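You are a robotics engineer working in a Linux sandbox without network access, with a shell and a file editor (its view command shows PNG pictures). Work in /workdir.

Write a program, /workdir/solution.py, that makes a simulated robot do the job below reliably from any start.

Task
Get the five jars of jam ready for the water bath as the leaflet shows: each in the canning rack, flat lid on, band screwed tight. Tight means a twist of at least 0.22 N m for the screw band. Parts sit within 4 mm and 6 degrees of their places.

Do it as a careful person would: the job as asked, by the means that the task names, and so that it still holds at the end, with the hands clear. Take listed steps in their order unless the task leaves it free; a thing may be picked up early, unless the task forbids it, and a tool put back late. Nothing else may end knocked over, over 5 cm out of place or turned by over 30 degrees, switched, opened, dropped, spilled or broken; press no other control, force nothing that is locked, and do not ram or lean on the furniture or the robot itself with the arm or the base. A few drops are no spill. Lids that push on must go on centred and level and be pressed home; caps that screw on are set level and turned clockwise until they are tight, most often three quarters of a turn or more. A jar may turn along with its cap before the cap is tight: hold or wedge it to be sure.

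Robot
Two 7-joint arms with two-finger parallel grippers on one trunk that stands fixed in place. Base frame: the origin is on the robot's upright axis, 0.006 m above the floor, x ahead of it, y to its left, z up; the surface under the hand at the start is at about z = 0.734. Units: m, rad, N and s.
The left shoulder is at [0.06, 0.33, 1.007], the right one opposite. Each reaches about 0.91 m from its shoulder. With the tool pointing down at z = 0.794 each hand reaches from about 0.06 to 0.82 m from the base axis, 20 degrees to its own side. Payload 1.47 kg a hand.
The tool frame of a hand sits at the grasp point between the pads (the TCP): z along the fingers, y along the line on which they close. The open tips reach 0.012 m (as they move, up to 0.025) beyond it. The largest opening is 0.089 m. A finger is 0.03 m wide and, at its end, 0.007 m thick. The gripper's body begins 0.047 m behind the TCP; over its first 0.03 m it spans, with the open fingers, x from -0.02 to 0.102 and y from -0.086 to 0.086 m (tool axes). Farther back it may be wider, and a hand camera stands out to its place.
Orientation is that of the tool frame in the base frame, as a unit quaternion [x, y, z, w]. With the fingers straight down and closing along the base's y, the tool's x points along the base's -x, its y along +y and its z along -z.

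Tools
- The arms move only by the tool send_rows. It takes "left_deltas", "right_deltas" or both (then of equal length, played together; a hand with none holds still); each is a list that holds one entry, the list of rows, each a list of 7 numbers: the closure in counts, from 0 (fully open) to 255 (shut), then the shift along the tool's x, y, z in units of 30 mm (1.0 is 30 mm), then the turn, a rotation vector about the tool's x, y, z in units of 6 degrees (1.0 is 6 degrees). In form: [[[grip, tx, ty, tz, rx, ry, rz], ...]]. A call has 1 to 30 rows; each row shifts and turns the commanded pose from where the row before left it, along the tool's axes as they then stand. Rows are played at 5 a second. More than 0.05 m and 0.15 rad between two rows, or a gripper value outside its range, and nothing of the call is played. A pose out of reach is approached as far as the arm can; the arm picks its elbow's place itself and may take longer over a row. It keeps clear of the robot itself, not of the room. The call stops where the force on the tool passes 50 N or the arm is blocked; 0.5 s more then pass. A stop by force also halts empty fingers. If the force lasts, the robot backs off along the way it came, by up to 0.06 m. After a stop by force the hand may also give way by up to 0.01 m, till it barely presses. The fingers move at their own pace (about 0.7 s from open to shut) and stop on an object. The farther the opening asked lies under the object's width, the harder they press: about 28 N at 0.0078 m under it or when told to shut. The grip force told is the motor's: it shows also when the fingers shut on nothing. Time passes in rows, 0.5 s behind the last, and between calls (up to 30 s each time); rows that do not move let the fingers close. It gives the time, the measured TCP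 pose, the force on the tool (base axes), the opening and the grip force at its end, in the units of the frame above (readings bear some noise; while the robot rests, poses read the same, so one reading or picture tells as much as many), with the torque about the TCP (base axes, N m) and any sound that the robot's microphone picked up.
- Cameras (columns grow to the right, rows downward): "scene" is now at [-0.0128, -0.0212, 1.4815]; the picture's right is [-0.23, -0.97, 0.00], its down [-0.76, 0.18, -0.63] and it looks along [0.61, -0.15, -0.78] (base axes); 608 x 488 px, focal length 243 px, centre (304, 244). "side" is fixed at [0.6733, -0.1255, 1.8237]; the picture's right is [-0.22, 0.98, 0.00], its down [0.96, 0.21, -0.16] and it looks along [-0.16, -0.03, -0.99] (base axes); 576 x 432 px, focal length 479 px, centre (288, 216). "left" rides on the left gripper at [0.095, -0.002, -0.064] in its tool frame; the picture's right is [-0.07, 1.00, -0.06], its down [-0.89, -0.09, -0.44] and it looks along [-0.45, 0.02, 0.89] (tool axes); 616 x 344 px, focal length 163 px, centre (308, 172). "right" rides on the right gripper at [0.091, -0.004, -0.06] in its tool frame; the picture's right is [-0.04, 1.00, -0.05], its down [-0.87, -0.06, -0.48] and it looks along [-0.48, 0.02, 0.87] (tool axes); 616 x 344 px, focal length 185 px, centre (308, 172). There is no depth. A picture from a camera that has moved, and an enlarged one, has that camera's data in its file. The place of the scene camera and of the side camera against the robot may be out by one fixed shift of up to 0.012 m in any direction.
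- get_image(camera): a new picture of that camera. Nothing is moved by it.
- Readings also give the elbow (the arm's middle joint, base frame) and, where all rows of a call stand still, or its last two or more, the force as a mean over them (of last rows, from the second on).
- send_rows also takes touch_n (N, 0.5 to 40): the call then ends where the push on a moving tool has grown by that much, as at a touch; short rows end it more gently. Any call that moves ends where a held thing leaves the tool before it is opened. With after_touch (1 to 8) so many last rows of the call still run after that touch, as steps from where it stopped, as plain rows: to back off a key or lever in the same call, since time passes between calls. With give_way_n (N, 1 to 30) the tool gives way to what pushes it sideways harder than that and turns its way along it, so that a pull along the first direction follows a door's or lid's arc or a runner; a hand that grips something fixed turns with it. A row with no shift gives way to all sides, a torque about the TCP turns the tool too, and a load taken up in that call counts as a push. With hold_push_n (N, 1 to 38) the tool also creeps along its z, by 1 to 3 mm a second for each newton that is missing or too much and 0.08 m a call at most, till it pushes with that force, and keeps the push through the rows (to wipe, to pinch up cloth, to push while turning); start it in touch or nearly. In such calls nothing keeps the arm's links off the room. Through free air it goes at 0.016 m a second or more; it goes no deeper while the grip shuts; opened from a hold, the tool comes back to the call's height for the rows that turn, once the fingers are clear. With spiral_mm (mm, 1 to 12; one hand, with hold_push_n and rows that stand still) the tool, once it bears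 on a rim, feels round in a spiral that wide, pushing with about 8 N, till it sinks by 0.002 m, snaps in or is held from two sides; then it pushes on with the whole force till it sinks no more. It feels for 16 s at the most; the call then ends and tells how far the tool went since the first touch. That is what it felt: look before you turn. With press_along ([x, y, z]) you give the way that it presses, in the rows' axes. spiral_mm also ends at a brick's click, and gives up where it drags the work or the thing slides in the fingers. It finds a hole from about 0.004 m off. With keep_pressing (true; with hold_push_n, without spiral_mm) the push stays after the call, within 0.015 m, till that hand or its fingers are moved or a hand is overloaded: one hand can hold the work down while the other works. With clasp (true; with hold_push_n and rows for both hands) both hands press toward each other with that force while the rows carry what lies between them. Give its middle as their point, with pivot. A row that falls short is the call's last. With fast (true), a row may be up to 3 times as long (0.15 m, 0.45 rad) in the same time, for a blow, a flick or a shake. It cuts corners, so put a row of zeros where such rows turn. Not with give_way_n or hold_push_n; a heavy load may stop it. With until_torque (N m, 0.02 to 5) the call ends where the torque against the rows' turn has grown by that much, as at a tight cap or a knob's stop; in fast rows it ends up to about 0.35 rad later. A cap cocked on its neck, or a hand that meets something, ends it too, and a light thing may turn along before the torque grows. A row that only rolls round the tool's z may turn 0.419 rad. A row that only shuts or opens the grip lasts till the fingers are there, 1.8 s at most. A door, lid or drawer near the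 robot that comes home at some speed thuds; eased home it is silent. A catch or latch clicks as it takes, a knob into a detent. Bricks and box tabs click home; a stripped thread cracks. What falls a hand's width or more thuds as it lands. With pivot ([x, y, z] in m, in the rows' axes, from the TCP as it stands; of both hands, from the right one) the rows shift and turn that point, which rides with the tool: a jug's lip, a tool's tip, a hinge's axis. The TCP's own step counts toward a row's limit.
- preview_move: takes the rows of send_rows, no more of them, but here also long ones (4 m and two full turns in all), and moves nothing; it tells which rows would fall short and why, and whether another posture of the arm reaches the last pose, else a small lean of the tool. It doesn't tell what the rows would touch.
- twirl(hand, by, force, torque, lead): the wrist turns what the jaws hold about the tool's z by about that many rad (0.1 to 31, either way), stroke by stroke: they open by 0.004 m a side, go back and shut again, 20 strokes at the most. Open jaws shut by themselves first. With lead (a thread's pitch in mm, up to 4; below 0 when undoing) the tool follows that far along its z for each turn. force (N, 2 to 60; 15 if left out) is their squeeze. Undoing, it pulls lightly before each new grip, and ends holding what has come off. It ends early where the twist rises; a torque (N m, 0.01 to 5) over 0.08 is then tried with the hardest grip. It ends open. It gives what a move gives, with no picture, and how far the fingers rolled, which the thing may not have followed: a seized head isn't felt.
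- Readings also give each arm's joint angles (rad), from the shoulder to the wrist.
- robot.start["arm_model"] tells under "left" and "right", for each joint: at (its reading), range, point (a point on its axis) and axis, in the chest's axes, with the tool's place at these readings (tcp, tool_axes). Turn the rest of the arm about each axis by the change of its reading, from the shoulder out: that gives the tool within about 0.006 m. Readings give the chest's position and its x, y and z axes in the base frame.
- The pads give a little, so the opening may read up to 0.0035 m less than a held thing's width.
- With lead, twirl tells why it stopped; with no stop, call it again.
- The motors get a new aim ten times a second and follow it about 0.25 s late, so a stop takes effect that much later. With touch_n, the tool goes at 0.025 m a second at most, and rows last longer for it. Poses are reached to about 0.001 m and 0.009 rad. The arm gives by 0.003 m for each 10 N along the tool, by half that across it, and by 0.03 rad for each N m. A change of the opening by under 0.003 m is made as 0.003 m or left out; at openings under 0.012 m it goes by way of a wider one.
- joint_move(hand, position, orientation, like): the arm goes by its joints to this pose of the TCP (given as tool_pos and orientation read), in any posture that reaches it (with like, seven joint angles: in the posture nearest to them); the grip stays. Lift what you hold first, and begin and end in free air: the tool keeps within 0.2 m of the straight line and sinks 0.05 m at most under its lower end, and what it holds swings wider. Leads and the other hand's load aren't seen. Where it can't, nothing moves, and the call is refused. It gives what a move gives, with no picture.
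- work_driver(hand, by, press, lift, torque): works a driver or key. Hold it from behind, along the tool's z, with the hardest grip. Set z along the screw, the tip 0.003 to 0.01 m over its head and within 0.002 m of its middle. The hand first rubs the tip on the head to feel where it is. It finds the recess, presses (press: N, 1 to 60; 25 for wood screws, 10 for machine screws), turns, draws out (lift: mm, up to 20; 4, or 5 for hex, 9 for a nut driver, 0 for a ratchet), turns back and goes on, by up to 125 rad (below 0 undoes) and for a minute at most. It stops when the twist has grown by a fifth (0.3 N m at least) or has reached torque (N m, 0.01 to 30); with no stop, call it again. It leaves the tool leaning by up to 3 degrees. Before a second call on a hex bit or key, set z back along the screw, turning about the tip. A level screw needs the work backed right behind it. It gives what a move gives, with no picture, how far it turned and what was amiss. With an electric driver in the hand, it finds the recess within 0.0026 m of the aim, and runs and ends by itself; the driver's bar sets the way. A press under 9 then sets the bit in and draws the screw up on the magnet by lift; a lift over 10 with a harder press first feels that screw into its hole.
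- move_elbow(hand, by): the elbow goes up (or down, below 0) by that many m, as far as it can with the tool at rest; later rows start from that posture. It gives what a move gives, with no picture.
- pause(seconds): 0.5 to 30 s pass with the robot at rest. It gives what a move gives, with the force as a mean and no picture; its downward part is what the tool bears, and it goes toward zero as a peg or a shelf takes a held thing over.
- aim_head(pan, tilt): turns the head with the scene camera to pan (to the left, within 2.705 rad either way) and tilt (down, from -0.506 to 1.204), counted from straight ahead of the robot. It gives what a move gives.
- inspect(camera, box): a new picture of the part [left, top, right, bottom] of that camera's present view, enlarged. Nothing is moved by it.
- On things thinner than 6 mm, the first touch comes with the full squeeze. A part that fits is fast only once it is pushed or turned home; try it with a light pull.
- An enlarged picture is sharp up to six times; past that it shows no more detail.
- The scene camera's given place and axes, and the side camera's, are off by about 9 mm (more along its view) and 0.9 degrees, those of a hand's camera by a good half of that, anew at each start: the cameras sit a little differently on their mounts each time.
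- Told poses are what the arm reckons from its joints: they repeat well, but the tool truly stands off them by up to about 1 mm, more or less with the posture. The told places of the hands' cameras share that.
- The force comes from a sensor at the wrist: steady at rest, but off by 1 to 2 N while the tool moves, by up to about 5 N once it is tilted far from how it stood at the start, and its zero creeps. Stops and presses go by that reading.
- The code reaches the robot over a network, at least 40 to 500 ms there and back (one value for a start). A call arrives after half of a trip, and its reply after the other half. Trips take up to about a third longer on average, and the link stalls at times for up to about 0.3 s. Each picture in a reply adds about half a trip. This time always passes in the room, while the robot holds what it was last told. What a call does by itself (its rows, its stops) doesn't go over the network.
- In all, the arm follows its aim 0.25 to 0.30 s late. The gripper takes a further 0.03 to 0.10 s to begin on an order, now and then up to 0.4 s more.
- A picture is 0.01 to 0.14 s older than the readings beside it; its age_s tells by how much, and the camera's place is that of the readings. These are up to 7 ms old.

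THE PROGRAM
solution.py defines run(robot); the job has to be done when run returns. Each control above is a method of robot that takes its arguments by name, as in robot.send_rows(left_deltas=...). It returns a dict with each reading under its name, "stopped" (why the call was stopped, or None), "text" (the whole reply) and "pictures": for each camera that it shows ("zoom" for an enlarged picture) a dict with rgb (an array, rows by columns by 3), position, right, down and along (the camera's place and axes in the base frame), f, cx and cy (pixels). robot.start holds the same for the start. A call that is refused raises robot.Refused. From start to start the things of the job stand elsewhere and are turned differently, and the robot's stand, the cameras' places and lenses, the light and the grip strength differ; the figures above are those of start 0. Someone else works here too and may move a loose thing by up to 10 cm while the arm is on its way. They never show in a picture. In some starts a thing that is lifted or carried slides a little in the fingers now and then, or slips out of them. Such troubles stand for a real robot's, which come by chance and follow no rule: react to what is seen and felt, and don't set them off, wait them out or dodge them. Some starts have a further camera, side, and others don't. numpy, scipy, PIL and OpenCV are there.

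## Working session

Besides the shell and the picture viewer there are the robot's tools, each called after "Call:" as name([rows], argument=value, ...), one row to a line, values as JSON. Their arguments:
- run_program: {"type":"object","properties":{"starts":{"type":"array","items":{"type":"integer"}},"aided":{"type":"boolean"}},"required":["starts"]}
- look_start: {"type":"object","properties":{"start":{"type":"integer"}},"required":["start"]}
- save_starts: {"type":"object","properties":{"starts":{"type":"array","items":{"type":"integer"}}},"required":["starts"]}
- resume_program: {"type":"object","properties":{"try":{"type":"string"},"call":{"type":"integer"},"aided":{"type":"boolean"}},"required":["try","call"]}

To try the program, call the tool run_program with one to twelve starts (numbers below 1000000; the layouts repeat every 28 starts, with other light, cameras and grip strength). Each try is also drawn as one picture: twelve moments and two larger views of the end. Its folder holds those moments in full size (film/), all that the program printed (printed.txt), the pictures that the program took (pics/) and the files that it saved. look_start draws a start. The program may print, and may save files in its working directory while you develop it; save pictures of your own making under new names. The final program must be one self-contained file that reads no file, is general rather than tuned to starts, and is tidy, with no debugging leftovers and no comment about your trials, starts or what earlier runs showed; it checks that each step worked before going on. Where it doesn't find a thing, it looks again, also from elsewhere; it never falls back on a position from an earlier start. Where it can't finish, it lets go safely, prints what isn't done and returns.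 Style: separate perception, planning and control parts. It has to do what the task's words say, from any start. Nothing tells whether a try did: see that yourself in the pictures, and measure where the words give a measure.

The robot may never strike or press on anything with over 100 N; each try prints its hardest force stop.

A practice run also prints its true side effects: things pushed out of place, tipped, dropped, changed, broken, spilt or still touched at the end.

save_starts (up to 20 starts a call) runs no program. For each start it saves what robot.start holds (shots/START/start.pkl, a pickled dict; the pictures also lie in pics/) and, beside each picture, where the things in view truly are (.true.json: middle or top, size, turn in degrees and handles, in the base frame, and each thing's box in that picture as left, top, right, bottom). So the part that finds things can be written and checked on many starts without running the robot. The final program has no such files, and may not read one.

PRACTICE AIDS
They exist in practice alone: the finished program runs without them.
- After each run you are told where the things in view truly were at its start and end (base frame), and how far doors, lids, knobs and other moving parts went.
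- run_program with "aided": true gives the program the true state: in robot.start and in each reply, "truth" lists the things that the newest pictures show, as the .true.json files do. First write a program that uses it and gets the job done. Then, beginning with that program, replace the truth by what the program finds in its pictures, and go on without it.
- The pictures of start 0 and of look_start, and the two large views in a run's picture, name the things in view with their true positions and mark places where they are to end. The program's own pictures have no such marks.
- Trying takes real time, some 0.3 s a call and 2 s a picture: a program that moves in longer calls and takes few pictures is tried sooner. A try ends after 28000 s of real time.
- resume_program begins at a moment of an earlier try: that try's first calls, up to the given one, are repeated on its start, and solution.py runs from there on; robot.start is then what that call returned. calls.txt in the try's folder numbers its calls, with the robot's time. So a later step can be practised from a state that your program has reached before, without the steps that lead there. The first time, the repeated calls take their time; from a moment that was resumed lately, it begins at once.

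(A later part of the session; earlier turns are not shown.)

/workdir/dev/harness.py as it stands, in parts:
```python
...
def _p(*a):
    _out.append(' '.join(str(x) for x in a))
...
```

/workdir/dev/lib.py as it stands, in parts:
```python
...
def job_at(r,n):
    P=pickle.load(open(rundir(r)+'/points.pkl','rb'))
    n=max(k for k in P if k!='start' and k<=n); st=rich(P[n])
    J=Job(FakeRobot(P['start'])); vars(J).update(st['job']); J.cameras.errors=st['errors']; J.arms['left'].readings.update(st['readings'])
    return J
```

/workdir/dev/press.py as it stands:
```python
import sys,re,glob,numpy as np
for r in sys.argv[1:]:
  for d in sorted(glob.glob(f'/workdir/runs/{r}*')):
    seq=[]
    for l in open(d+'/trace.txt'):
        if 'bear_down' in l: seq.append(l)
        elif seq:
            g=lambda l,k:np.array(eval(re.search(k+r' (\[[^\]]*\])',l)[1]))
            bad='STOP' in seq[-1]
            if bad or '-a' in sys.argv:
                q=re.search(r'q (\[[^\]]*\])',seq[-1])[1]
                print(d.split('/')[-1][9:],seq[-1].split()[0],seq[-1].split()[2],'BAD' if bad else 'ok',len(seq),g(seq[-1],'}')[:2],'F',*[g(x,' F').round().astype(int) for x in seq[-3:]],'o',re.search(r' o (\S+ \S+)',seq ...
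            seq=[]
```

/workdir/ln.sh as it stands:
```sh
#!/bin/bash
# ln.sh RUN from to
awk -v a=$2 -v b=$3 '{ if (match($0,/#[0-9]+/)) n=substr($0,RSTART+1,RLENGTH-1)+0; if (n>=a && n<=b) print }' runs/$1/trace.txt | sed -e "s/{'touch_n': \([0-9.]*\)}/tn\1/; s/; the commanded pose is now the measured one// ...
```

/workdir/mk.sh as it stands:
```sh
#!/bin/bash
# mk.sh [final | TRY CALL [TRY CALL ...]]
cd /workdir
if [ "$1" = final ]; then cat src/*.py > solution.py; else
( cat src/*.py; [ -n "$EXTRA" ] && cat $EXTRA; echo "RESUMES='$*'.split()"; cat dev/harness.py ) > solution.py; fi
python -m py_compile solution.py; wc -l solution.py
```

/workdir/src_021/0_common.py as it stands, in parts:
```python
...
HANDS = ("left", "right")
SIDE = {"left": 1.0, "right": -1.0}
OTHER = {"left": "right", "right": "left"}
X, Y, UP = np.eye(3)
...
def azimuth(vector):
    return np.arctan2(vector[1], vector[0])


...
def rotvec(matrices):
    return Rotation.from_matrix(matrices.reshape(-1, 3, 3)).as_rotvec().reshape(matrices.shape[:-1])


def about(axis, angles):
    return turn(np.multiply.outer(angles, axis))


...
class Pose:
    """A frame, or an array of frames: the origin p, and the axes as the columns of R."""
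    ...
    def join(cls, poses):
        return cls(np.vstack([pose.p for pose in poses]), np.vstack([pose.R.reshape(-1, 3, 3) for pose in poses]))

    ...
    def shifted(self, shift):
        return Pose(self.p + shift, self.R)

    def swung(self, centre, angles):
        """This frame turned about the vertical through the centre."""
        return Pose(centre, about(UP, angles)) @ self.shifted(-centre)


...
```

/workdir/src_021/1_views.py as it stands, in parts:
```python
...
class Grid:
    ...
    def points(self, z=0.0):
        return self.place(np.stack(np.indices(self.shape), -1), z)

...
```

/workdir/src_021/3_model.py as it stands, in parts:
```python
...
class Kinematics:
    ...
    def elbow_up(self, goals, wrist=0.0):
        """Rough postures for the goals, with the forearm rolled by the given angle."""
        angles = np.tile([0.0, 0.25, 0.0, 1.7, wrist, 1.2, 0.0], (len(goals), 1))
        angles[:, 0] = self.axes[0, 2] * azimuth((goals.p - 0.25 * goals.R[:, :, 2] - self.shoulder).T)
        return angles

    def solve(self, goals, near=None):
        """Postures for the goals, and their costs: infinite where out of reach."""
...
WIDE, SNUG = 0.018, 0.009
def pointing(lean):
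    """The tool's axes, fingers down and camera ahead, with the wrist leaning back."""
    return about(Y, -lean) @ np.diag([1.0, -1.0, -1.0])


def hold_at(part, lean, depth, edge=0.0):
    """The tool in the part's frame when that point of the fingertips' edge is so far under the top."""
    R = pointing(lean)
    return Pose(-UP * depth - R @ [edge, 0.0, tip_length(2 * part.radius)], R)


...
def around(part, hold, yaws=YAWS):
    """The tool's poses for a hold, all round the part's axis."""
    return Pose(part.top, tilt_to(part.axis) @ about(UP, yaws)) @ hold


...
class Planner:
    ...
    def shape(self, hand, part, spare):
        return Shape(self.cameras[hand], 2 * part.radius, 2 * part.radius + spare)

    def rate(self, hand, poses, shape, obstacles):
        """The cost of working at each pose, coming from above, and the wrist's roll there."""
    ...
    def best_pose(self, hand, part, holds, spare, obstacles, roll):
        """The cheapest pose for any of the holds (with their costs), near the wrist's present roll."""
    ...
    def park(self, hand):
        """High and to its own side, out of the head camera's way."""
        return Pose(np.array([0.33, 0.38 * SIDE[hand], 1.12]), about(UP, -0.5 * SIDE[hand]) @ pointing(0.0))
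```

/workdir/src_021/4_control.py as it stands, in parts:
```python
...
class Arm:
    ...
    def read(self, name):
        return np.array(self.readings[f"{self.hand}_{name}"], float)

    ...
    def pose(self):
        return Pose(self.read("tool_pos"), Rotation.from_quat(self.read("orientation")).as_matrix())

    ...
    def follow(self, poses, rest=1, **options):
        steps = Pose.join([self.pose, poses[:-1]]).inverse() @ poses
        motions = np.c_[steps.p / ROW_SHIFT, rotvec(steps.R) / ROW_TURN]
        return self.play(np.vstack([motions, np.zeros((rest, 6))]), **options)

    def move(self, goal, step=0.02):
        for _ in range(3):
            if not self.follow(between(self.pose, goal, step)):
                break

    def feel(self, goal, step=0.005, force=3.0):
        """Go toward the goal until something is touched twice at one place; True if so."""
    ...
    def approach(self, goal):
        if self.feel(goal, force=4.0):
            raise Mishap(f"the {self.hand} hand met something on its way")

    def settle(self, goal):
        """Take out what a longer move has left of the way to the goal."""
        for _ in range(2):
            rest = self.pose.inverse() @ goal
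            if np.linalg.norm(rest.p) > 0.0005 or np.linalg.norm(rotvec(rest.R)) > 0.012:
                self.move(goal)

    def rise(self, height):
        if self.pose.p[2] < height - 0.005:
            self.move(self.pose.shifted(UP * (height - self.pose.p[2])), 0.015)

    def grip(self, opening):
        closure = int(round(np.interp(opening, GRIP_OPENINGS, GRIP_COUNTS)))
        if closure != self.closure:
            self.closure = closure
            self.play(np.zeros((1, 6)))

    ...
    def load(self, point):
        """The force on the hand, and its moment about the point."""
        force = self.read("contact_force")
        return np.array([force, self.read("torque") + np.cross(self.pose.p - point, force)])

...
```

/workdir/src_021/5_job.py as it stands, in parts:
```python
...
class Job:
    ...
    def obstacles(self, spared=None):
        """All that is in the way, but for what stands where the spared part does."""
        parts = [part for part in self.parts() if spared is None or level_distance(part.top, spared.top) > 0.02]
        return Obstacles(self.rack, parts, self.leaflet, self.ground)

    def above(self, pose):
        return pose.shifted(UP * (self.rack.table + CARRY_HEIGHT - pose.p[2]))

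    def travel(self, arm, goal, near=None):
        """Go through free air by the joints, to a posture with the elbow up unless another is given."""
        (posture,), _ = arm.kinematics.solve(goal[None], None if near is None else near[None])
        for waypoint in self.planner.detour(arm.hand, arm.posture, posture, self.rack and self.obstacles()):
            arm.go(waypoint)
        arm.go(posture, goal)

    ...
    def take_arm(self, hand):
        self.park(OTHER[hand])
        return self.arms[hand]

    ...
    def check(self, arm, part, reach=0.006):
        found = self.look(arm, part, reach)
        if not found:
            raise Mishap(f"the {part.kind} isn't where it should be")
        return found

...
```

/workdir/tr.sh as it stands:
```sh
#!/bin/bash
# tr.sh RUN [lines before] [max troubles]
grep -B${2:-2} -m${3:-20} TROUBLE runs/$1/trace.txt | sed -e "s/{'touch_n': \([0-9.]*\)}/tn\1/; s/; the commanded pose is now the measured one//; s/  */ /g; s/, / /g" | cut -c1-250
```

View /workdir/runs/021_start3/pics/160_zoom.png

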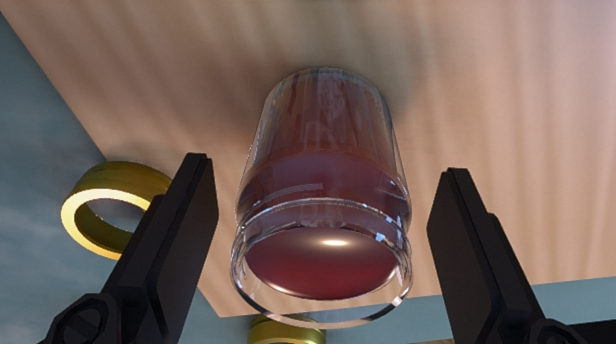

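```bash
cd /workdir && for r in 021_start6 021_start14 021_start16; do echo == $r; ./tr.sh $r 4 2 | cut -c1-230; done; ./ln.sh 021_start6 82 92 | cut -c1-250;
```

```text
== 021_start6
#78 t123 l pick>feel 18 tn3.0 [0.6606 0.2212 0.812] F [-0.3 0.4 0.8] T [-0.05 -0.04 -0.02] R [ 0.4 -0.4] o 0.0772 0.0 q [ 0.2 0.6 0. 1.6 -0. 0.9 -0.7] 
 #79 fit pick>check>look jar [659.9 221.6 825.6] moved [-0.1 0.1 -0.5] tilt 0.2 score 0.54 None | ERR [ 1. -0.4 -0.4] tilt 0 yaw 109 jar 109.0
#80 t126 l pick>grip 1 [0.6607 0.221 0.8123] F [0.0 0.3 0.5] T [-0.02 -0.07 -0.02] R [ 0.4 -0.4] o 0.0601 20.0 q [ 0.2 0.6 0. 1.6 -0. 0.9 -0.7] 
#81 t127 l pick>rise>move 9 [0.661 0.2204 0.8853] F [0.0 0.7 0.3] T [-0.09 0.0 -0.01] R [ 0.5 -0.3] o 0.0 15.1 q [ 0.2 0.5 0. 1.5 -0. 1. -0.7] STOP:stopped in row 6 (left hand): the held thing left the tool 
!! TROUBLE #81 stopped in row 6 (left hand): the held thing left the tool
== 021_start14
#136 t220 r pick>feel 18 tn3.0 [0.4356 0.186 0.8008] F [-0.1 -0.1 0.3] T [0.0 -0.01 -0.02] R [0. 0.] o 0.0752 0.0 q [ 0.9 0.8 0. 1.4 -0. 0.9 -0.6] 
 #137 fit pick>check>look jar [435.6 186.2 813.4] moved [0.1 0.1 0.3] tilt 0.4 score 0.52 jar | ERR [-0.2 1.1 0.6] tilt 0 yaw -57 jar -57.0
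#138 t222 r pick>grip 1 [0.4357 0.1861 0.8012] F [-0.2 -0.8 0.9] T [0.02 0.03 -0.01] R [0. 0.] o 0.0572 27.5 q [ 0.9 0.8 0. 1.4 -0. 0.9 -0.6] 
#139 t224 r pick>rise>move 9 [0.4359 0.1863 0.8618] F [0.1 -0.2 0.0] T [0.01 0.03 0.0] R [ 0. -0.2] o 0.0 22.5 q [ 0.9 0.7 0.1 1.4 -0. 1.1 -0.6] STOP:stopped in row 5 (right hand): the held thing left the tool 
!! TROUBLE #139 stopped in row 5 (right hand): the held thing left the tool
== 021_start16
#218 t355 r pick>feel 8 tn3.0 [0.5382 -0.3942 0.7792] F [0.2 -0.3 -0.1] T [0.03 0.02 0.0] R [-1.7 -1.1] o 0.0685 0.1 q [-0.1 0.4 -0. 2.2 0. 0.7 -0.7] 
 #219 fit pick>check>look lid [ 537.5 -393.7 761.7] moved [-0.1 0.3 -0.1] tilt 0.7 score 0.70 lid | ERR [ 0.5 0.3 -0.3] tilt 0 yaw -65 jar -131.0
#220 t357 r pick>grip 1 [0.5383 -0.3942 0.7796] F [0.4 -0.1 0.2] T [0.0 0.06 -0.01] R [-1.7 -1.1] o 0.0508 28.0 q [-0.1 0.4 -0. 2.2 0. 0.7 -0.7] 
#221 t359 r pick>rise>move 10 [0.5384 -0.3943 0.8456] F [0.0 -0.3 0.0] T [0.03 -0.04 0.0] R [-1.7 -1.1] o 0.0 18.9 q [-0.1 0.2 -0. 2.1 0. 0.8 -0.7] STOP:stopped in row 5 (right hand): the held thing left the tool 
!! TROUBLE #221 stopped in row 5 (right hand): the held thing left the tool
#82 t129 l let_go>grip 1 [0.6611 0.2203 0.8852] F [0.0 0.4 0.5] T [-0.06 0.0 -0.01] R [ 0.5 -0.3] o 0.01 0.0 q [ 0.2 0.5 0. 1.5 -0. 1. -0.7] 
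#83 t130 l let_go>park>rise>move 4 [0.661 0.2204 0.9184] F [0.2 0.5 0.3] T [-0.07 0.02 -0.01] R [ 0.5 -0.5] o 0.01 0.0 q [ 0.2 0.5 0. 1.5 -0. 1.1 -0.7] 
#84 t133 l let_go>park>travel>go joint_move [0.3293 0.3805 1.1199] F [-0.3 0.4 0.8] T [-0.06 -0.04 -0.01] R [-0.1 -0.2] o 0.01 0.0 q [-0.2 -0.7 -0. 2.2 -0. 1.6 -0.7] 
== POINT 84 traced_survey ('jar',) real 159
 #85 rack [642.7 -5.4 755.8] moved [0.1 1. 0. ] dyaw 0.0 s 1.085 | ERR [-0.3 0.6 0.2] 0.1
 #88 fit survey>gather jar [654.5 225.5 824.7] moved [-3.5 -1.1 2.5] tilt 1.8 score 0.63 jar | ERR [ 0.5 -0.9 -1.3] tilt 0 yaw 128 jar 128.0
 #89 fit survey>gather jar [479.2 84.2 819.2] moved [-1.4 -0.4 -3. ] tilt 0.4 score 0.66 jar | ERR [ 0. -0.7 1.2] tilt 0 yaw 174 jar 174.0
 #90 fit survey>gather jar [747.1 280.5 819.6] moved [ 1.4 0.5 -2.6] tilt 1.1 score 0.54 jar | ERR [-3.5 -2.6 1.6] tilt 0 yaw 80 jar 80.0
 #92 fit survey>gather jar [465.1 -60.1 820.7] moved [-1.4 -0. -1.5] tilt 0.1 score 0.72 jar | ERR [0.2 1. 2.7] tilt 0 yaw -60 jar -60.0
 survey [('jar' 0.654 0.226 2 0.63) ('jar' 0.479 0.084 0 0.66) ('jar' 0.747 0.28 1 0.54) ('band' 0.553 0.501 3 0.84) ('band' 0.568 0.2 1 0.76) ('band' 0.441 0.301 0 0.75) ('jar' 0.465 -0.06 0 0.72) ('lid' 0.64 -0.22 1 0.92) ('lid' 0.554 -0.228 1 0.91
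== POINT 92 serve_next ('jar',) real 174
```

```bash
cd /workdir && ls runs/021_start3/pics | grep png | tr '\n' ' ' | cut -c1-900; echo; sed -n 1,12p runs/021_start3/calls.txt; cat dev/lib.py; cat dev/ed.py; ls dev
```

```text
000_left.png 000_right.png 000_scene.png 000_side.png 004_zoom.png 005_zoom.png 006_scene.png 008_zoom.png 011_zoom.png 014_zoom.png 018_zoom.png 021_zoom.png 025_zoom.png 028_zoom.png 033_zoom.png 037_zoom.png 039_zoom.png 042_zoom.png 043_zoom.png 044_scene.png 045_zoom.png 046_zoom.png 047_zoom.png 048_zoom.png 049_zoom.png 050_zoom.png 052_zoom.png 056_zoom.png 059_zoom.png 063_zoom.png 067_zoom.png 071_zoom.png 073_zoom.png 074_zoom.png 079_zoom.png 084_zoom.png 088_zoom.png 090_zoom.png 094_zoom.png 098_zoom.png 101_zoom.png 104_zoom.png 105_zoom.png 109_zoom.png 115_zoom.png 119_zoom.png 122_zoom.png 125_zoom.png 129_zoom.png 132_zoom.png 134_zoom.png 135_zoom.png 140_zoom.png 146_zoom.png 149_zoom.png 152_zoom.png 155_zoom.png 160_zoom.png 163_zoom.png 165_zoom.png 166_zoom.png 171_zoom.png 176_zoom.png 179_zoom.png 181_zoom.png 184_zoom.png 188_zoom.png 191_zoom.png 193_zoom.png

1 2.9 s joint_move
2 6.0 s joint_move
3 6.3 s inspect
4 6.7 s inspect
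5 8.4 s get_image
6 12.8 s joint_move
7 13.1 s inspect
8 15.4 s joint_move
9 15.7 s inspect
10 18.5 s joint_move
11 20.4 s joint_move
12 20.7 s inspect
import glob,pickle,time,sys
src=''.join(open(f).read() for f in sorted(glob.glob('/workdir/src/*.py')))
open('/workdir/dev/sol.py','w').write(src)
sys.path.insert(0,'/workdir/dev')
from sol import *
import sol
np.set_printoptions(precision=2,suppress=True,linewidth=200)
def montage(ims,cols,name='m'):
    H=max(i.shape[0] for i in ims); W=max(i.shape[1] for i in ims); out=[]
    for i in ims:
        o=np.zeros((H,W,3),np.uint8); o[:i.shape[0],:i.shape[1]]=i if i.ndim==3 else i[...,None]; out.append(o)
    while len(out)%cols: out.append(np.zeros_like(out[0]))
    cv2.imwrite(f'/workdir/pics/{name}.png',np.vstack([np.hstack(out[i:i+cols]) for i in range(0,len(out),cols)])[:,:,::-1])
NAMES={'canning jar':'jar','screw band':'band','flat lid':'lid'}
def draw(v,part,txt='',px=220):
    a=v.aimed(part.middle,0.05,0.1/px); im=a.rgb.copy()
    for u in outline(part,a)[1]: cv2.circle(im,tuple(int(x) for x in np.round(u*8)),6,(0,255,0),-1,cv2.LINE_AA,3)
    cv2.putText(im,'%s %.2f T%.0f'%(txt,part.score,np.degrees(part.tilt)),(2,12),0,.4,(255,255,0))
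    return im
def rich(x):
    if isinstance(x, tuple) and len(x) == 3 and isinstance(x[0], str) and x[0] == '@':
        o = object.__new__(getattr(sol,x[1])); vars(o).update(rich(x[2]))
        if x[1]=='View' and o.rgb.ndim<3: o.rgb=np.ascontiguousarray(cv2.imdecode(o.rgb,1)[...,::-1])
        return o
    if isinstance(x, dict): return {k: rich(v) for k, v in x.items()}
    if isinstance(x, list): return [rich(v) for v in x]
    return x
def rundir(r):
    g=sorted(glob.glob(f'/workdir/runs/{r}*')); return g[0] if f'/workdir/runs/{r}' not in g else f'/workdir/runs/{r}'
def checks(r): return rich(pickle.load(open(rundir(r)+'/checks.pkl','rb')))
class FakeRobot:
    class Refused(Exception): pass
    def __init__(s,start): s.start=start
def job_at(r,n):
    P=pickle.load(open(rundir(r)+'/points.pkl','rb'))
    n=max(k for k in P if k!='start' and k<=n); st=rich(P[n])
    J=Job(FakeRobot(P['start'])); vars(J).update(st['job']); J.cameras.errors=st['errors']; J.arms['left'].readings.update(st['readings'])
    return J
def sub(f,a,b):
    import glob
    f=glob.glob(f'/workdir/src/{f}*')[0] if isinstance(f,int) else f
    s=open(f).read(); assert s.count(a)==1,(f,a,s.count(a)); open(f,'w').write(s.replace(a,b))
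def cut(f,a,b,new):
    """replace from the start of a up to (not including) b"""
    import glob
    f=glob.glob(f'/workdir/src/{f}*')[0] if isinstance(f,int) else f
    s=open(f).read(); assert s.count(a)==1,(f,a,s.count(a)); i=s.index(a); j=s.index(b,i+1) if b else len(s); open(f,'w').write(s[:i]+new+s[j:])
base.py
cal.pkl
e1.py
e2.py
e3.py
e4.py
e5.py
e6.py
e7.py
e8.py
ed.py
fits.pkl
grid.py
harness.py
lib.py
press.py
qstat.py
r1.py
rackmove.py
show.py
slides.py
sol.py
steps.py
strokes.py
t.py
t_cand.py
t_fit.py
t_held.py
t_leaf.py
t_map.py
t_plan.py
t_rack.py
t_ref.py
t_res.py
t_ring.py
t_ring2.py
t_stereo.py
t_survey.py
t_twist.py
t_twist2.py
v1.py
v2.py
v3.py
x_jars.py
x_torque.py
yaws.py
```

View /workdir/runs/021_start3/pics/165_zoom.png

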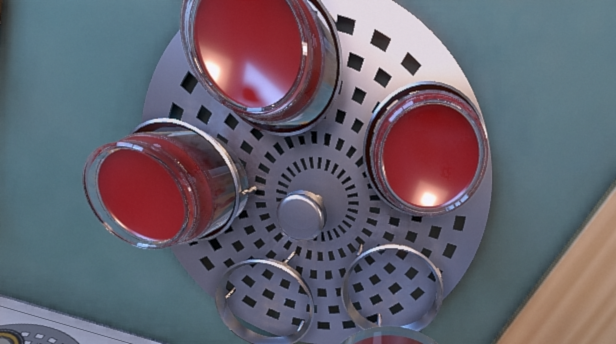

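```bash
cd /workdir && sed -n 158,163p runs/021_start3/calls.txt; cat runs/021_start3/pics/165_zoom.json | head -c 700; echo; python - <<'E'
import glob
calls=[l.split() for l in open('/workdir/runs/021_start3/calls.txt')]
pics=sorted(f for f in glob.glob('/workdir/runs/021_start3/pics/*.png') if '/000_' not in f)
pics.sort(key=lambda f:int(f.split('/')[-1].split('_')[0]))
c=[int(x[0]) for x in calls if x[-1] in('inspect','get_image')]
print(len(c),len(pics))
m=dict(zip(c,pics)); print(m[161],m[189])
E
```

```text
158 272.5 s send_rows
159 272.8 s inspect
160 274.7 s joint_move
161 275.0 s inspect
162 276.6 s joint_move
163 283.4 s send_rows
{"position": [0.5629, -0.0352, 0.9688], "right": [-0.3865, 0.922, -0.0245], "down": [0.8148, 0.3538, 0.4594], "along": [0.4322, 0.1576, -0.8879], "f": 346.3, "cx": 385.6, "cy": 303.4, "age_s": 0.038}
218 218
/workdir/runs/021_start3/pics/193_zoom.png /workdir/runs/021_start3/pics/223_zoom.png
```

```bash
cd /workdir && python - <<'E'
import cv2,numpy as np
a=cv2.imread('runs/021_start3/pics/193_zoom.png');b=cv2.imread('runs/021_start3/pics/223_zoom.png')
cv2.imwrite('pics/m.png',np.hstack([a,b]))
E
```

```text
(no output)
```

View /workdir/pics/m.png

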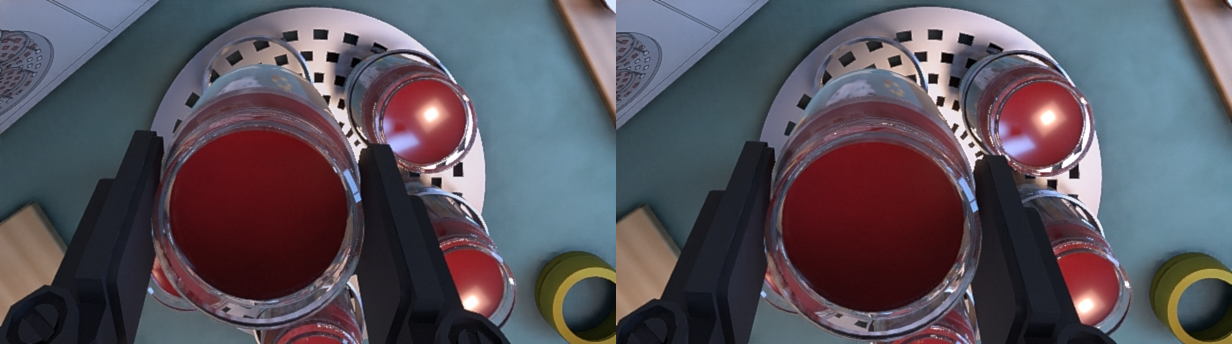

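```bash
cd /workdir && cat dev/x_torque.py; cat dev/steps.py; python dev/steps.py 021 | head -70; cat runs/017_start3/printed.txt | head -60
```

```text
COUNT_DO = 2
def _open_rings(self, kind, _o=Job.open_rings):
    return _o(self, kind) if sum(kind in r for r in self.rings) < COUNT_DO else []
Job.open_rings = _open_rings
def _rel(self, arm, band, tag):
    rep = arm.robot.inspect(camera=arm.hand, box=[150, 60, 470, 340])
    o = []
    for k in ('screw band', 'flat lid', 'canning jar'):
        ts = [t for t in rep['truth'] if t['name'] == k]
        o.append(min(ts, key=lambda t: level_distance(t['centre'], band.top))['yaw'] if ts else np.nan)
    _p('   REL', tag, o, 'rel', (o[2] - o[0]) % 360, 'lid', (o[2] - o[1]) % 360)
def _twist(self, arm, band, grip):
    _rel(self, arm, band, 'start')
    for way, n in [(1, 3), (1, 3), (-1, 12), (-1, 3), (1, 3)]:
        start = grip if way > 0 else grip.swung(band.top, -TWIST_STROKE)
        arm.settle(start)
        slack = arm.load(band.top)
        arm.grip(0.0)
        tw = [(arm.load(band.top) - slack)[1, 2]]
        for i in range(n):
            arm.swing(band.top, way * (0.1 if n == 3 else 0.0125), 0.025, rest=0)
            tw.append((arm.load(band.top) - slack)[1, 2])
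        arm.grip(2 * band.radius + SNUG)
        _rel(self, arm, band, 'way %d %s' % (way, ' '.join('%.2f' % t for t in tw)))
    return 0.3
Job.twist = _twist
import sys,re,glob
for r in sys.argv[1:]:
  for d in sorted(glob.glob(f'/workdir/runs/{r}*')):
    out=[]
    for l in open(d+'/trace.txt'):
        if 'STROKE' not in l: continue
        l=l.replace('np.float64','')
        m=re.search(r'\(+([-\d.nan]+)\)?, \(?([-\d.nan]+)\)+\s*$',l)
        b,rel=(float(m[1]),float(m[2])) if m else (0,0)
        if 'start' in l: out.append('|'); b0,r0=b,rel; continue
        t=[float(x) for x in l.split('|')[0].split()[1:]]
        w=lambda x:(x+180)%360-180
        out.append('%d:%.0f'%(max(t)*100,w(rel-r0)))
    print(d.split('/')[-1][2:].replace('start',''),*out)
1_0 | 45:0 42:0 | 39:7 45:7 | 50:0 49:1 | 46:1 43:8 | 40:0 44:0
1_1 | 34:1 33:0 27:1 38:6 | 41:0 36:-1 | 39:0 31:0 | 31:0 36:1 | 32:0 40:0
1_12 | 37:-1 38:0 | 40:0 36:5 | 39:6 38:6 | 38:1 40:0 47:0 | 43:-1 41:0
1_13 | 38:0 36:0 | 39:0 39:1 | 45:0 43:0 | 34:0 42:0 37:0 | 39:2 40:1
1_14 | 13:17 12:33 21:38 18:38 22:39 36:39 35:39 | 15:16 43:18 44:18 44:19 | 43:0 45:0 | 50:0 40:0 | 52:8 52:8 52:9
1_16 | 53:0 44:6 | 43:1 44:7 | 48:7 45:8 | 50:1 53:1 | 20:17 47:19 44:19
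1_17 | 34:5 37:5 | 45:0 39:0 | 38:6 44:7 | 35:1 25:1 17:1 24:1 34:1 32:2 30:1 | 43:0 47:0
1_3 | 33:0 28:0 31:4 33:4 31:4 | 35:0 28:5 40:6 | 38:0 38:0 | 35:7 38:7 35:8 18:8 32:8 28:8 27:9 | 28:1 37:1 32:6
1_37 | 27:15 39:16 34:17 40:17 18:17 19:17 25:18 | 18:16 27:31 23:32 40:32 35:32 | 46:4 37:4 | 11:17 35:21 42:21 | 2:17 35:33 43:33 43:33 41:34
1_4 | 36:1 32:6 36:8 | 41:9 48:10 | 32:6 37:8 51:9 51:9 | 40:7 34:8 37:8 33:8 42:8 | 48:0 42:0
1_6 | 33:5 38:5 41:5 35:5 | 42:-1 45:0 | 38:0 34:0 | 48:1 43:0 | 45:0 37:0 43:0
1_8 | 42:0 41:5 35:5 | 49:0 57:1 | 48:1 51:1 | 40:0 51:1 | 50:7 42:7 43:7
Trouble: stopped in row 7 (left hand): the held thing left the tool; the commanded pose is now the measured one
Not done: ring 1 lacks its jar, lid, band.
Not done: ring 2 lacks its jar, lid, band.
Not done: ring 3 lacks its jar, lid, band.
Ring 4: band twisted with 0.30 N m.
Ring 5: band twisted with 0.30 N m.
calls 379 real 377
```

```bash
cd /workdir && grep -h REL runs/017_start3/trace.txt; for r in 016_start3 016_start4 016_start5; do echo $r; grep -h -E 'REL|STROKE' runs/$r/trace.txt | cut -c1-200| head -40; done; python dev/press.py 021 | head -40
```

```text
   REL start [-13.0, -176.0, -172.0] rel 201.0 lid 4.0
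   REL way 1 0.05 0.22 0.07 0.40 [-17.0, -180.0, -175.0] rel 202.0 lid 5.0
   REL way 1 0.05 0.33 0.36 0.34 [-33.0, 164.0, 169.0] rel 202.0 lid 5.0
   REL way -1 0.06 -0.03 -0.12 -0.19 -0.18 -0.16 -0.02 -0.01 -0.01 -0.01 -0.06 -0.14 -0.14 [-30.0, 166.0, 171.0] rel 201.0 lid 5.0
   REL way -1 0.03 0.00 -0.01 0.01 [-22.0, 167.0, 172.0] rel 194.0 lid 5.0
   REL way 1 0.01 0.04 0.32 0.25 [-38.0, 158.0, 163.0] rel 201.0 lid 5.0
   REL start [161.0, 1.0, -64.0] rel 135.0 lid 295.0
   REL way 1 0.01 0.29 0.22 0.16 [144.0, -11.0, -76.0] rel 140.0 lid 295.0
   REL way 1 0.01 0.07 0.08 0.25 [138.0, -17.0, -82.0] rel 140.0 lid 295.0
   REL way -1 -0.01 -0.20 -0.15 -0.09 -0.03 -0.04 -0.04 -0.02 -0.03 -0.02 -0.02 -0.03 -0.03 [147.0, -10.0, -90.0] rel 123.0 lid 280.0
   REL way -1 -0.00 -0.01 0.00 0.02 [164.0, -10.0, -90.0] rel 106.0 lid 280.0
   REL way 1 0.02 0.02 0.01 -0.01 [147.0, -11.0, -90.0] rel 123.0 lid 281.0
016_start3
   REL start [-13.0, -177.0, -172.0] rel 201.0 lid 5.0
016_start4
   REL start [-4.0, 51.0, 166.0] rel 170.0 lid 115.0
   REL open 0.012 way 1 lim 0.20 stop True rest -0.03 [-5.0, 51.0, 165.0] rel 170.0 lid 114.0
   REL open 0.012 way 1 lim 0.24 stop True rest -0.02 [-6.0, 51.0, 165.0] rel 171.0 lid 114.0
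   REL open 0.012 way 1 lim 0.28 stop True rest -0.01 [-13.0, 50.0, 164.0] rel 177.0 lid 114.0
   REL open 0.012 way 1 lim 0.32 stop True rest -0.09 [-13.0, 50.0, 164.0] rel 177.0 lid 114.0
   REL open 0.012 way 1 lim 0.36 stop True rest 0.03 [-16.0, 48.0, 162.0] rel 178.0 lid 114.0
   REL open 0.012 way 1 lim 0.40 stop False rest 0.28 [-30.0, 34.0, 149.0] rel 179.0 lid 115.0
   REL open 0.012 way -1 lim 0.15 stop True rest 0.21 [-30.0, 34.0, 149.0] rel 179.0 lid 115.0
   REL open 0.012 way -1 lim 0.20 stop True rest 0.15 [-30.0, 34.0, 149.0] rel 179.0 lid 115.0
   REL open 0.012 way -1 lim 0.24 stop True rest 0.14 [-30.0, 34.0, 149.0] rel 179.0 lid 115.0
   REL open 0.012 way -1 lim 0.28 stop True rest 0.16 [-31.0, 34.0, 148.0] rel 179.0 lid 114.0
   REL open 0.012 way -1 lim 0.32 stop True rest 0.05 [-30.0, 34.0, 149.0] rel 179.0 lid 115.0
016_start5
   REL start [57.0, -161.0, 134.0] rel 77.0 lid 295.0
   REL open 0.012 way 1 lim 0.20 stop True rest -0.24 [57.0, -160.0, 134.0] rel 77.0 lid 294.0
   REL open 0.012 way 1 lim 0.24 stop True rest -0.11 [56.0, -161.0, 133.0] rel 77.0 lid 294.0
   REL open 0.012 way 1 lim 0.28 stop True rest -0.02 [55.0, -161.0, 133.0] rel 78.0 lid 294.0
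   REL open 0.012 way 1 lim 0.32 stop False rest 0.29 [50.0, -164.0, 130.0] rel 80.0 lid 294.0
   REL open 0.012 way 1 lim 0.36 stop True rest -0.02 [47.0, -167.0, 127.0] rel 80.0 lid 294.0
   REL open 0.012 way 1 lim 0.40 stop False rest 0.34 [30.0, 176.0, 111.0] rel 81.0 lid 295.0
   REL open 0.012 way -1 lim 0.15 stop True rest 0.15 [30.0, 176.0, 111.0] rel 81.0 lid 295.0
   REL open 0.012 way -1 lim 0.20 stop True rest 0.26 [29.0, 175.0, 110.0] rel 81.0 lid 295.0
   REL open 0.012 way -1 lim 0.24 stop True rest 0.27 [29.0, 175.0, 109.0] rel 80.0 lid 294.0
   REL open 0.012 way -1 lim 0.28 stop False rest -0.14 [45.0, 175.0, 110.0] rel 65.0 lid 295.0
   REL open 0.012 way -1 lim 0.32 stop False rest -0.11 [59.0, 175.0, 110.0] rel 51.0 lid 295.0
   REL start [49.0, -34.0, -31.0] rel 280.0 lid 3.0
   REL open 0.019 way 1 lim 0.20 stop True rest -0.09 [49.0, -34.0, -32.0] rel 279.0 lid 2.0
   REL open 0.019 way 1 lim 0.24 stop True rest -0.12 [49.0, -35.0, -32.0] rel 279.0 lid 3.0
   REL open 0.019 way 1 lim 0.28 stop True rest -0.03 [46.0, -35.0, -32.0] rel 282.0 lid 3.0
   REL open 0.019 way 1 lim 0.32 stop True rest -0.06 [44.0, -35.0, -32.0] rel 284.0 lid 3.0
   REL open 0.019 way 1 lim 0.36 stop True rest -0.25 [44.0, -35.0, -32.0] rel 284.0 lid 3.0
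   REL open 0.019 way 1 lim 0.40 stop True rest -0.09 [43.0, -35.0, -32.0] rel 285.0 lid 3.0
   REL open 0.019 way -1 lim 0.15 stop True rest 0.03 [44.0, -34.0, -31.0] rel 285.0 lid 3.0
   REL open 0.019 way -1 lim 0.20 stop True rest 0.09 [45.0, -34.0, -31.0] rel 284.0 lid 3.0
   REL open 0.019 way -1 lim 0.24 stop True rest 0.07 [46.0, -33.0, -30.0] rel 284.0 lid 3.0
   REL open 0.019 way -1 lim 0.28 stop True rest 0.12 [47.0, -33.0, -30.0] rel 283.0 lid 3.0
   REL open 0.019 way -1 lim 0.32 stop False rest -0.02 [64.0, -33.0, -30.0] rel 266.0 lid 3.0
```

```bash
cd /workdir && grep POINT runs/021_start13/trace.txt | tail -6; grep POINT runs/021_start4/trace.txt | tail -6; cat dev/press.py; python dev/press.py 021 -a | head -30
python - <<'E'
import pickle
P=pickle.load(open('/workdir/runs/021_start13/points.pkl','rb'))
print(P['start']['truth'][:3])
E
cat > dev/x_clean.py <<'E'

def _yaws(self, arm, at):
    rep = arm.robot.inspect(camera=arm.hand, box=[250, 100, 370, 300]); o = []
    for k in ('screw band', 'flat lid', 'canning jar'):
        ts = [t for t in rep['truth'] if t['name'] == k and np.linalg.norm(t['centre'] - at) < 0.06]
        o.append(ts[0]['yaw'] if ts else np.nan)
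    return o
def _meeting(self, hand):
    best = []
    other = OTHER[hand]; K = self.arms[other].kinematics
    for x, y, az, flip in product((0.42, 0.48), (0.0, 0.08, -0.08), np.radians([90, 75, 60, 45]), (0, 1)):
        top = np.array([x, y, self.rack.table + 0.30])
        R = about(UP, -SIDE[other] * az) @ pointing(np.pi / 2) @ about(UP, np.pi)
        hold = Pose(top - UP * 0.046 * self.rack.scale - R[:, 2] * 0.004, R)
        poses = Pose.join([hold, hold.shifted(-R[:, 2] * 0.09)])
        for wrist in (0.9, -0.9, 1.5, -1.5):
            q, c = K.solve(poses, K.elbow_up(poses, wrist))
            best.append((c.sum() + 3 * np.abs(q[0] - q[1]).max(), len(best), top, poses, q[1]))
    return min(best)
def _work(self):
    self.park(*HANDS)
    for ring in RINGS_DO:
        band = replace(self.rings[ring]['band'], axis=UP)
        hold = hold_at(band, 0.0, 0.010 * band.scale)
        costs = {h: self.planner.rate(h, around(band, hold), self.planner.shape(h, band, SNUG), self.obstacles(band))[0].min() for h in HANDS}
        hand = min(costs, key=costs.get)
        if not np.isfinite(costs[hand]): _p('   SKIP', ring); continue
        c, _, top, poses, q = _meeting(self, hand)
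        if not np.isfinite(c): _p('   SKIP meet', ring, hand); continue
        arm, holder = self.take_arm(hand), self.arms[OTHER[hand]]
        arm.grip(2 * band.radius + SNUG)
        g = self.planner.best_pose(hand, band, [(hold, 0.0)], SNUG, self.obstacles(band), arm.roll)
        self.travel(arm, self.above(g)); arm.approach(g.shifted(0.03 * UP))
        f = self.check(arm, band); g = g.shifted(f.top - band.top)
        arm.settle(g.shifted(0.02 * UP)); arm.approach(g); arm.grip(0.0)
        arm.rise(self.rack.table + 0.25)
        up = Pose(top, about(UP, azimuth(poses[0].R[:, 2]) + SIDE[OTHER[hand]] * 0.5)) @ hold
        self.travel(arm, up); arm.settle(up)
        holder.grip(0.088); self.travel(holder, poses[1], q); holder.approach(poses[0]); holder.settle(poses[0]); holder.grip(0.0)
        for way, steps in PLAN:
            arm.grip(2 * band.radius + SNUG); arm.settle(up)
            z1, z2 = arm.load(top), holder.load(top)
            arm.grip(0.0)
            y0 = _yaws(self, arm, top); out = []
            for k in range(steps):
                arm.follow(up.swung(top, -way * 0.0175 * (k + 1))[None], rest=1)
                t1, t2 = (arm.load(top) - z1)[1, 2], (holder.load(top) - z2)[1, 2]
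                y = _yaws(self, arm, top)
                a = np.degrees(rotvec(arm.pose.R @ up.R.T)[2])
                out.append('%.1f:%d/%d:%d' % (-a, 100 * t1, -100 * t2, np.nan_to_num((y[2] - y[0] - y0[2] + y0[0] + 180) % 360 - 180, nan=99)))
                if abs(t1) > 0.75: break
            print('ring', ring, hand, 'way', way, 'rel', (y0[2] - y0[0]) % 360, ' '.join(out))
        holder.grip(0.088); holder.move(poses[1]); self.park(holder.hand)
        self.travel(arm, self.above(g)); arm.feel(g); arm.grip(2 * band.radius + SNUG); self.park(hand)
Job.work = _work
RINGS_DO = [4, 3, 2, 1, 0]
PLAN = [(1, 18), (-1, 18), (1, 26)]
E
cat > dev/t.py <<'E'
from lib import *
J=job_at('021_start13',9999)
exec(open('/workdir/dev/x_clean.py').read())
for h in HANDS:
    c,_,top,poses,q=_meeting(J,h); print(h,c,top,poses[0].R[:,2],q)
E
python dev/t.py
```

```text
== POINT 526 serve_next ('band',) real 1177
== POINT 613 tighten (0, 0) real 1426
== POINT 657 tighten (1, 0) real 1579
== POINT 698 tighten (2, 0) real 1721
== POINT 742 tighten (3, 0) real 1867
== POINT 795 tighten (4, 0) real 2078
== POINT 496 serve_next ('band',) real 1091
== POINT 536 tighten (0, 0) real 1232
== POINT 588 tighten (1, 0) real 1524
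== POINT 634 tighten (2, 0) real 1713
== POINT 694 tighten (3, 0) real 1974
== POINT 759 tighten (4, 0) real 2302
import sys,re,glob,numpy as np
for r in sys.argv[1:]:
  for d in sorted(glob.glob(f'/workdir/runs/{r}*')):
    seq=[]
    for l in open(d+'/trace.txt'):
        if 'bear_down' in l: seq.append(l)
        elif seq:
            g=lambda l,k:np.array(eval(re.search(k+r' (\[[^\]]*\])',l)[1]))
            bad='STOP' in seq[-1]
            if bad or '-a' in sys.argv:
                q=re.search(r'q (\[[^\]]*\])',seq[-1])[1]
                print(d.split('/')[-1][9:],seq[-1].split()[0],seq[-1].split()[2],'BAD' if bad else 'ok',len(seq),g(seq[-1],'}')[:2],'F',*[g(x,' F').round().astype(int) for x in seq[-3:]],'o',re.search(r' o (\S+ \S+)',seq[-1])[1],re.sub(' +',' ',q))
            seq=[]
0 #531 l ok 7 [ 0.6677 -0.1789] F [-1 -4 25] [-3 -2 28] [-1 -3 28] o 0.0192 1.1 [ 0.4 1. 0.2 1.2 1.5 0.7 -2.1]
0 #574 l ok 7 [ 0.6207 -0.1146] F [-4 -3 29] [-5 -2 32] [-4 -2 32] o 0.0192 0.1 [ 0.3 1. 0.2 1.3 1.2 1. -2.1]
0 #616 l ok 7 [ 0.547  -0.1462] F [-4 -2 31] [-4 -1 34] [-4  0 35] o 0.0192 0.0 [ 0.3 0.9 0.2 1.4 1.2 1.1 -2.2]
0 #660 l ok 7 [ 0.5497 -0.2311] F [-5 -4 27] [-5 -4 30] [-5 -3 32] o 0.0197 1.9 [ 0.5 1. 0.2 1.1 1.1 1. -2. ]
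0 #701 l ok 7 [ 0.6261 -0.2507] F [-2 -7 23] [-2 -5 26] [-4 -2 28] o 0.0189 0.8 [ 0.6 1.1 0.2 1. 1.2 0.7 -1.8]
1 #600 r ok 7 [0.6654 0.0206] F [-3  4 31] [-2  3 33] [-1  3 32] o 0.0184 0.9 [ 0.1 0.9 0.2 1.4 1.3 1. -2.2]
1 #658 r ok 7 [0.6158 0.0883] F [-2  5 30] [-3  5 33] [-3  4 34] o 0.0187 0.9 [ 0.3 0.8 0.2 1.6 1.3 0.8 -2.1]
1 #705 l ok 7 [0.5402 0.0928] F [-5 -2 34] [-1 -4 34] [-2 -2 35] o 0.0191 1.0 [-0.1 0.6 0.2 1.9 1.1 1.2 -2.4]
1 #751 r ok 7 [ 0.5442 -0.0233] F [-4  3 32] [-4  3 35] [-2  2 34] o 0.0184 0.7 [ 0. 0.7 0.2 1.7 1.1 1.3 -2.4]
1 #793 r ok 7 [ 0.615  -0.0486] F [-1  4 32] [-2  3 34] [-2  2 36] o 0.0184 0.1 [ 0. 0.6 0.2 1.9 1.5 0.9 -2.4]
12 #580 l ok 7 [ 0.5851 -0.182 ] F [-1 -4 28] [-1 -3 31] [-1 -2 31] o 0.0189 0.6 [ 0.4 1. 0.2 1.3 1.3 0.9 -2.1]
12 #623 l ok 7 [ 0.526  -0.1217] F [-2 -2 32] [-2 -3 35] [-3  0 36] o 0.0183 0.1 [ 0.3 0.7 0.2 1.7 1.4 0.9 -2.4]
12 #666 l ok 7 [ 0.4556 -0.1617] F [-4 -2 33] [-3 -2 34] [-3  0 34] o 0.0189 1.1 [ 0.4 0.8 0.2 1.6 1.2 1.1 -2.3]
12 #709 l ok 7 [ 0.4675 -0.2455] F [-5 -4 30] [-4 -2 33] [-4 -3 34] o 0.0189 1.3 [ 0.6 0.9 0.2 1.3 1.1 1.1 -2.1]
12 #760 l ok 7 [ 0.5461 -0.2564] F [-3 -4 27] [-2 -4 29] [-2 -3 30] o 0.0189 1.2 [ 0.6 1. 0.2 1.3 1.2 0.8 -2. ]
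13 #634 l ok 7 [ 0.6621 -0.1812] F [-1 -5 25] [-1 -3 27] [-2 -3 28] o 0.0192 0.6 [ 0.4 1.1 0.2 1.1 1.3 0.8 -2. ]
13 #676 l ok 7 [ 0.6356 -0.1042] F [-2 -3 30] [-1 -3 32] [-1 -2 32] o 0.0188 0.2 [ 0.3 0.8 0.2 1.6 1.6 0.7 -2.3]
13 #718 l ok 7 [ 0.5659 -0.1067] F [-4 -2 32] [-4 -1 34] [-2 -2 35] o 0.0192 0.6 [ 0.3 0.9 0.2 1.4 1.2 1.2 -2.2]
13 #763 r ok 7 [ 0.5335 -0.2141] F [-3  3 33] [ 0  4 34] [-1  2 34] o 0.0188 0.9 [-0.4 0.5 0.2 2.1 1.1 1.2 -2.5]
13 #818 l ok 7 [ 0.598  -0.2285] F [ 0 -6 25] [-2 -3 29] [-2 -4 30] o 0.0184 0.7 [ 0.5 1. 0.2 1.3 1.3 0.7 -2. ]
14 #565 r ok 7 [ 0.6509 -0.1126] F [-3  3 31] [ 0  4 33] [-1  2 35] o 0.0191 0.2 [-0.1 0.9 0.2 1.4 1. 1.3 -2.3]
14 #649 l ok 7 [0.6218 0.0066] F [-1 -4 32] [-2 -3 34] [-1 -3 33] o 0.0191 0.7 [ 0.1 0.7 0.2 1.7 1.3 1. -2.3]
14 #706 l ok 7 [0.5381 0.0069] F [-5 -1 32] [-2 -3 35] [-2 -2 33] o 0.0187 0.3 [ 0.1 0.7 0.2 1.7 1.1 1.2 -2.4]
14 #750 r ok 7 [ 0.5064 -0.1111] F [-2  2 33] [-1  3 33] [-2  1 35] o 0.0187 0.3 [-0.1 0.5 0.2 2.1 1.2 1.2 -2.5]
14 #795 l ok 7 [ 0.5776 -0.131 ] F [-4 -4 30] [-3 -4 33] [-2 -5 34] o 0.0184 0.7 [ 0.3 0.8 0.2 1.5 1.2 0.9 -2.1]
16 #565 l ok 7 [ 0.5951 -0.0813] F [-4 -3 32] [-3 -2 34] [-2 -2 34] o 0.018 0.2 [ 0.2 0.9 0.2 1.3 1.1 1.2 -2.2]
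16 #608 l ok 7 [ 0.5304 -0.0192] F [-3 -3 32] [-2 -1 35] [-1 -2 34] o 0.018 0.8 [ 0.1 0.6 0.2 1.9 1.3 1.1 -2.4]
16 #652 l ok 7 [ 0.4543 -0.0591] F [-2 -2 33] [-2 -1 35] [-1 -1 35] o 0.0183 1.1 [ 0.2 0.6 0.2 2. 1.3 1.1 -2.5]
16 #695 l ok 7 [ 0.4712 -0.1484] F [-5 -3 32] [-4 -4 34] [-4 -2 36] o 0.0183 1.5 [ 0.4 0.8 0.2 1.6 1.1 1.1 -2.2]
16 #738 l ok 7 [ 0.5542 -0.1579] F [-2 -5 31] [-2 -3 34] [-2 -3 35] o 0.0183 1.4 [ 0.4 0.8 0.2 1.5 1.3 0.9 -2.1]
[{'name': 'canning rack', 'centre': [0.596, -0.177, 0.765], 'size': [0.208, 0.208, 0.05], 'yaw': -109.0, 'tilt': 0, 'foot_top_z': [0.74, 0.79]}, {'name': 'canning jar', 'centre': [0.705, 0.14, 0.779], 'size': [0.052, 0.052, 0.061], 'yaw': -120.0, 'tilt': 0, 'foot_top_z': [0.748, 0.809]}, {'name': 'flat lid', 'centre': [0.64, -0.409, 0.761], 'size': [0.047, 0.047, 0.004], 'yaw': 72.0, 'tilt': 0, 'foot_top_z': [0.759, 0.763]}]
left 0.6076143663405129 [0.48 0.08 1.04] [ 0.  1. -0.] [0.08 0.21 0.11 2.28 1.71 1.44 0.64]
right 0.6075263775064946 [ 0.48 -0.08  1.04] [ 0. -1. -0.] [0.08 0.21 0.11 2.28 1.71 1.44 0.64]
```

```bash
cd /workdir && EXTRA=dev/x_clean.py ./mk.sh 021_start13 795 021_start4 759
```

```text
1887 solution.py
```

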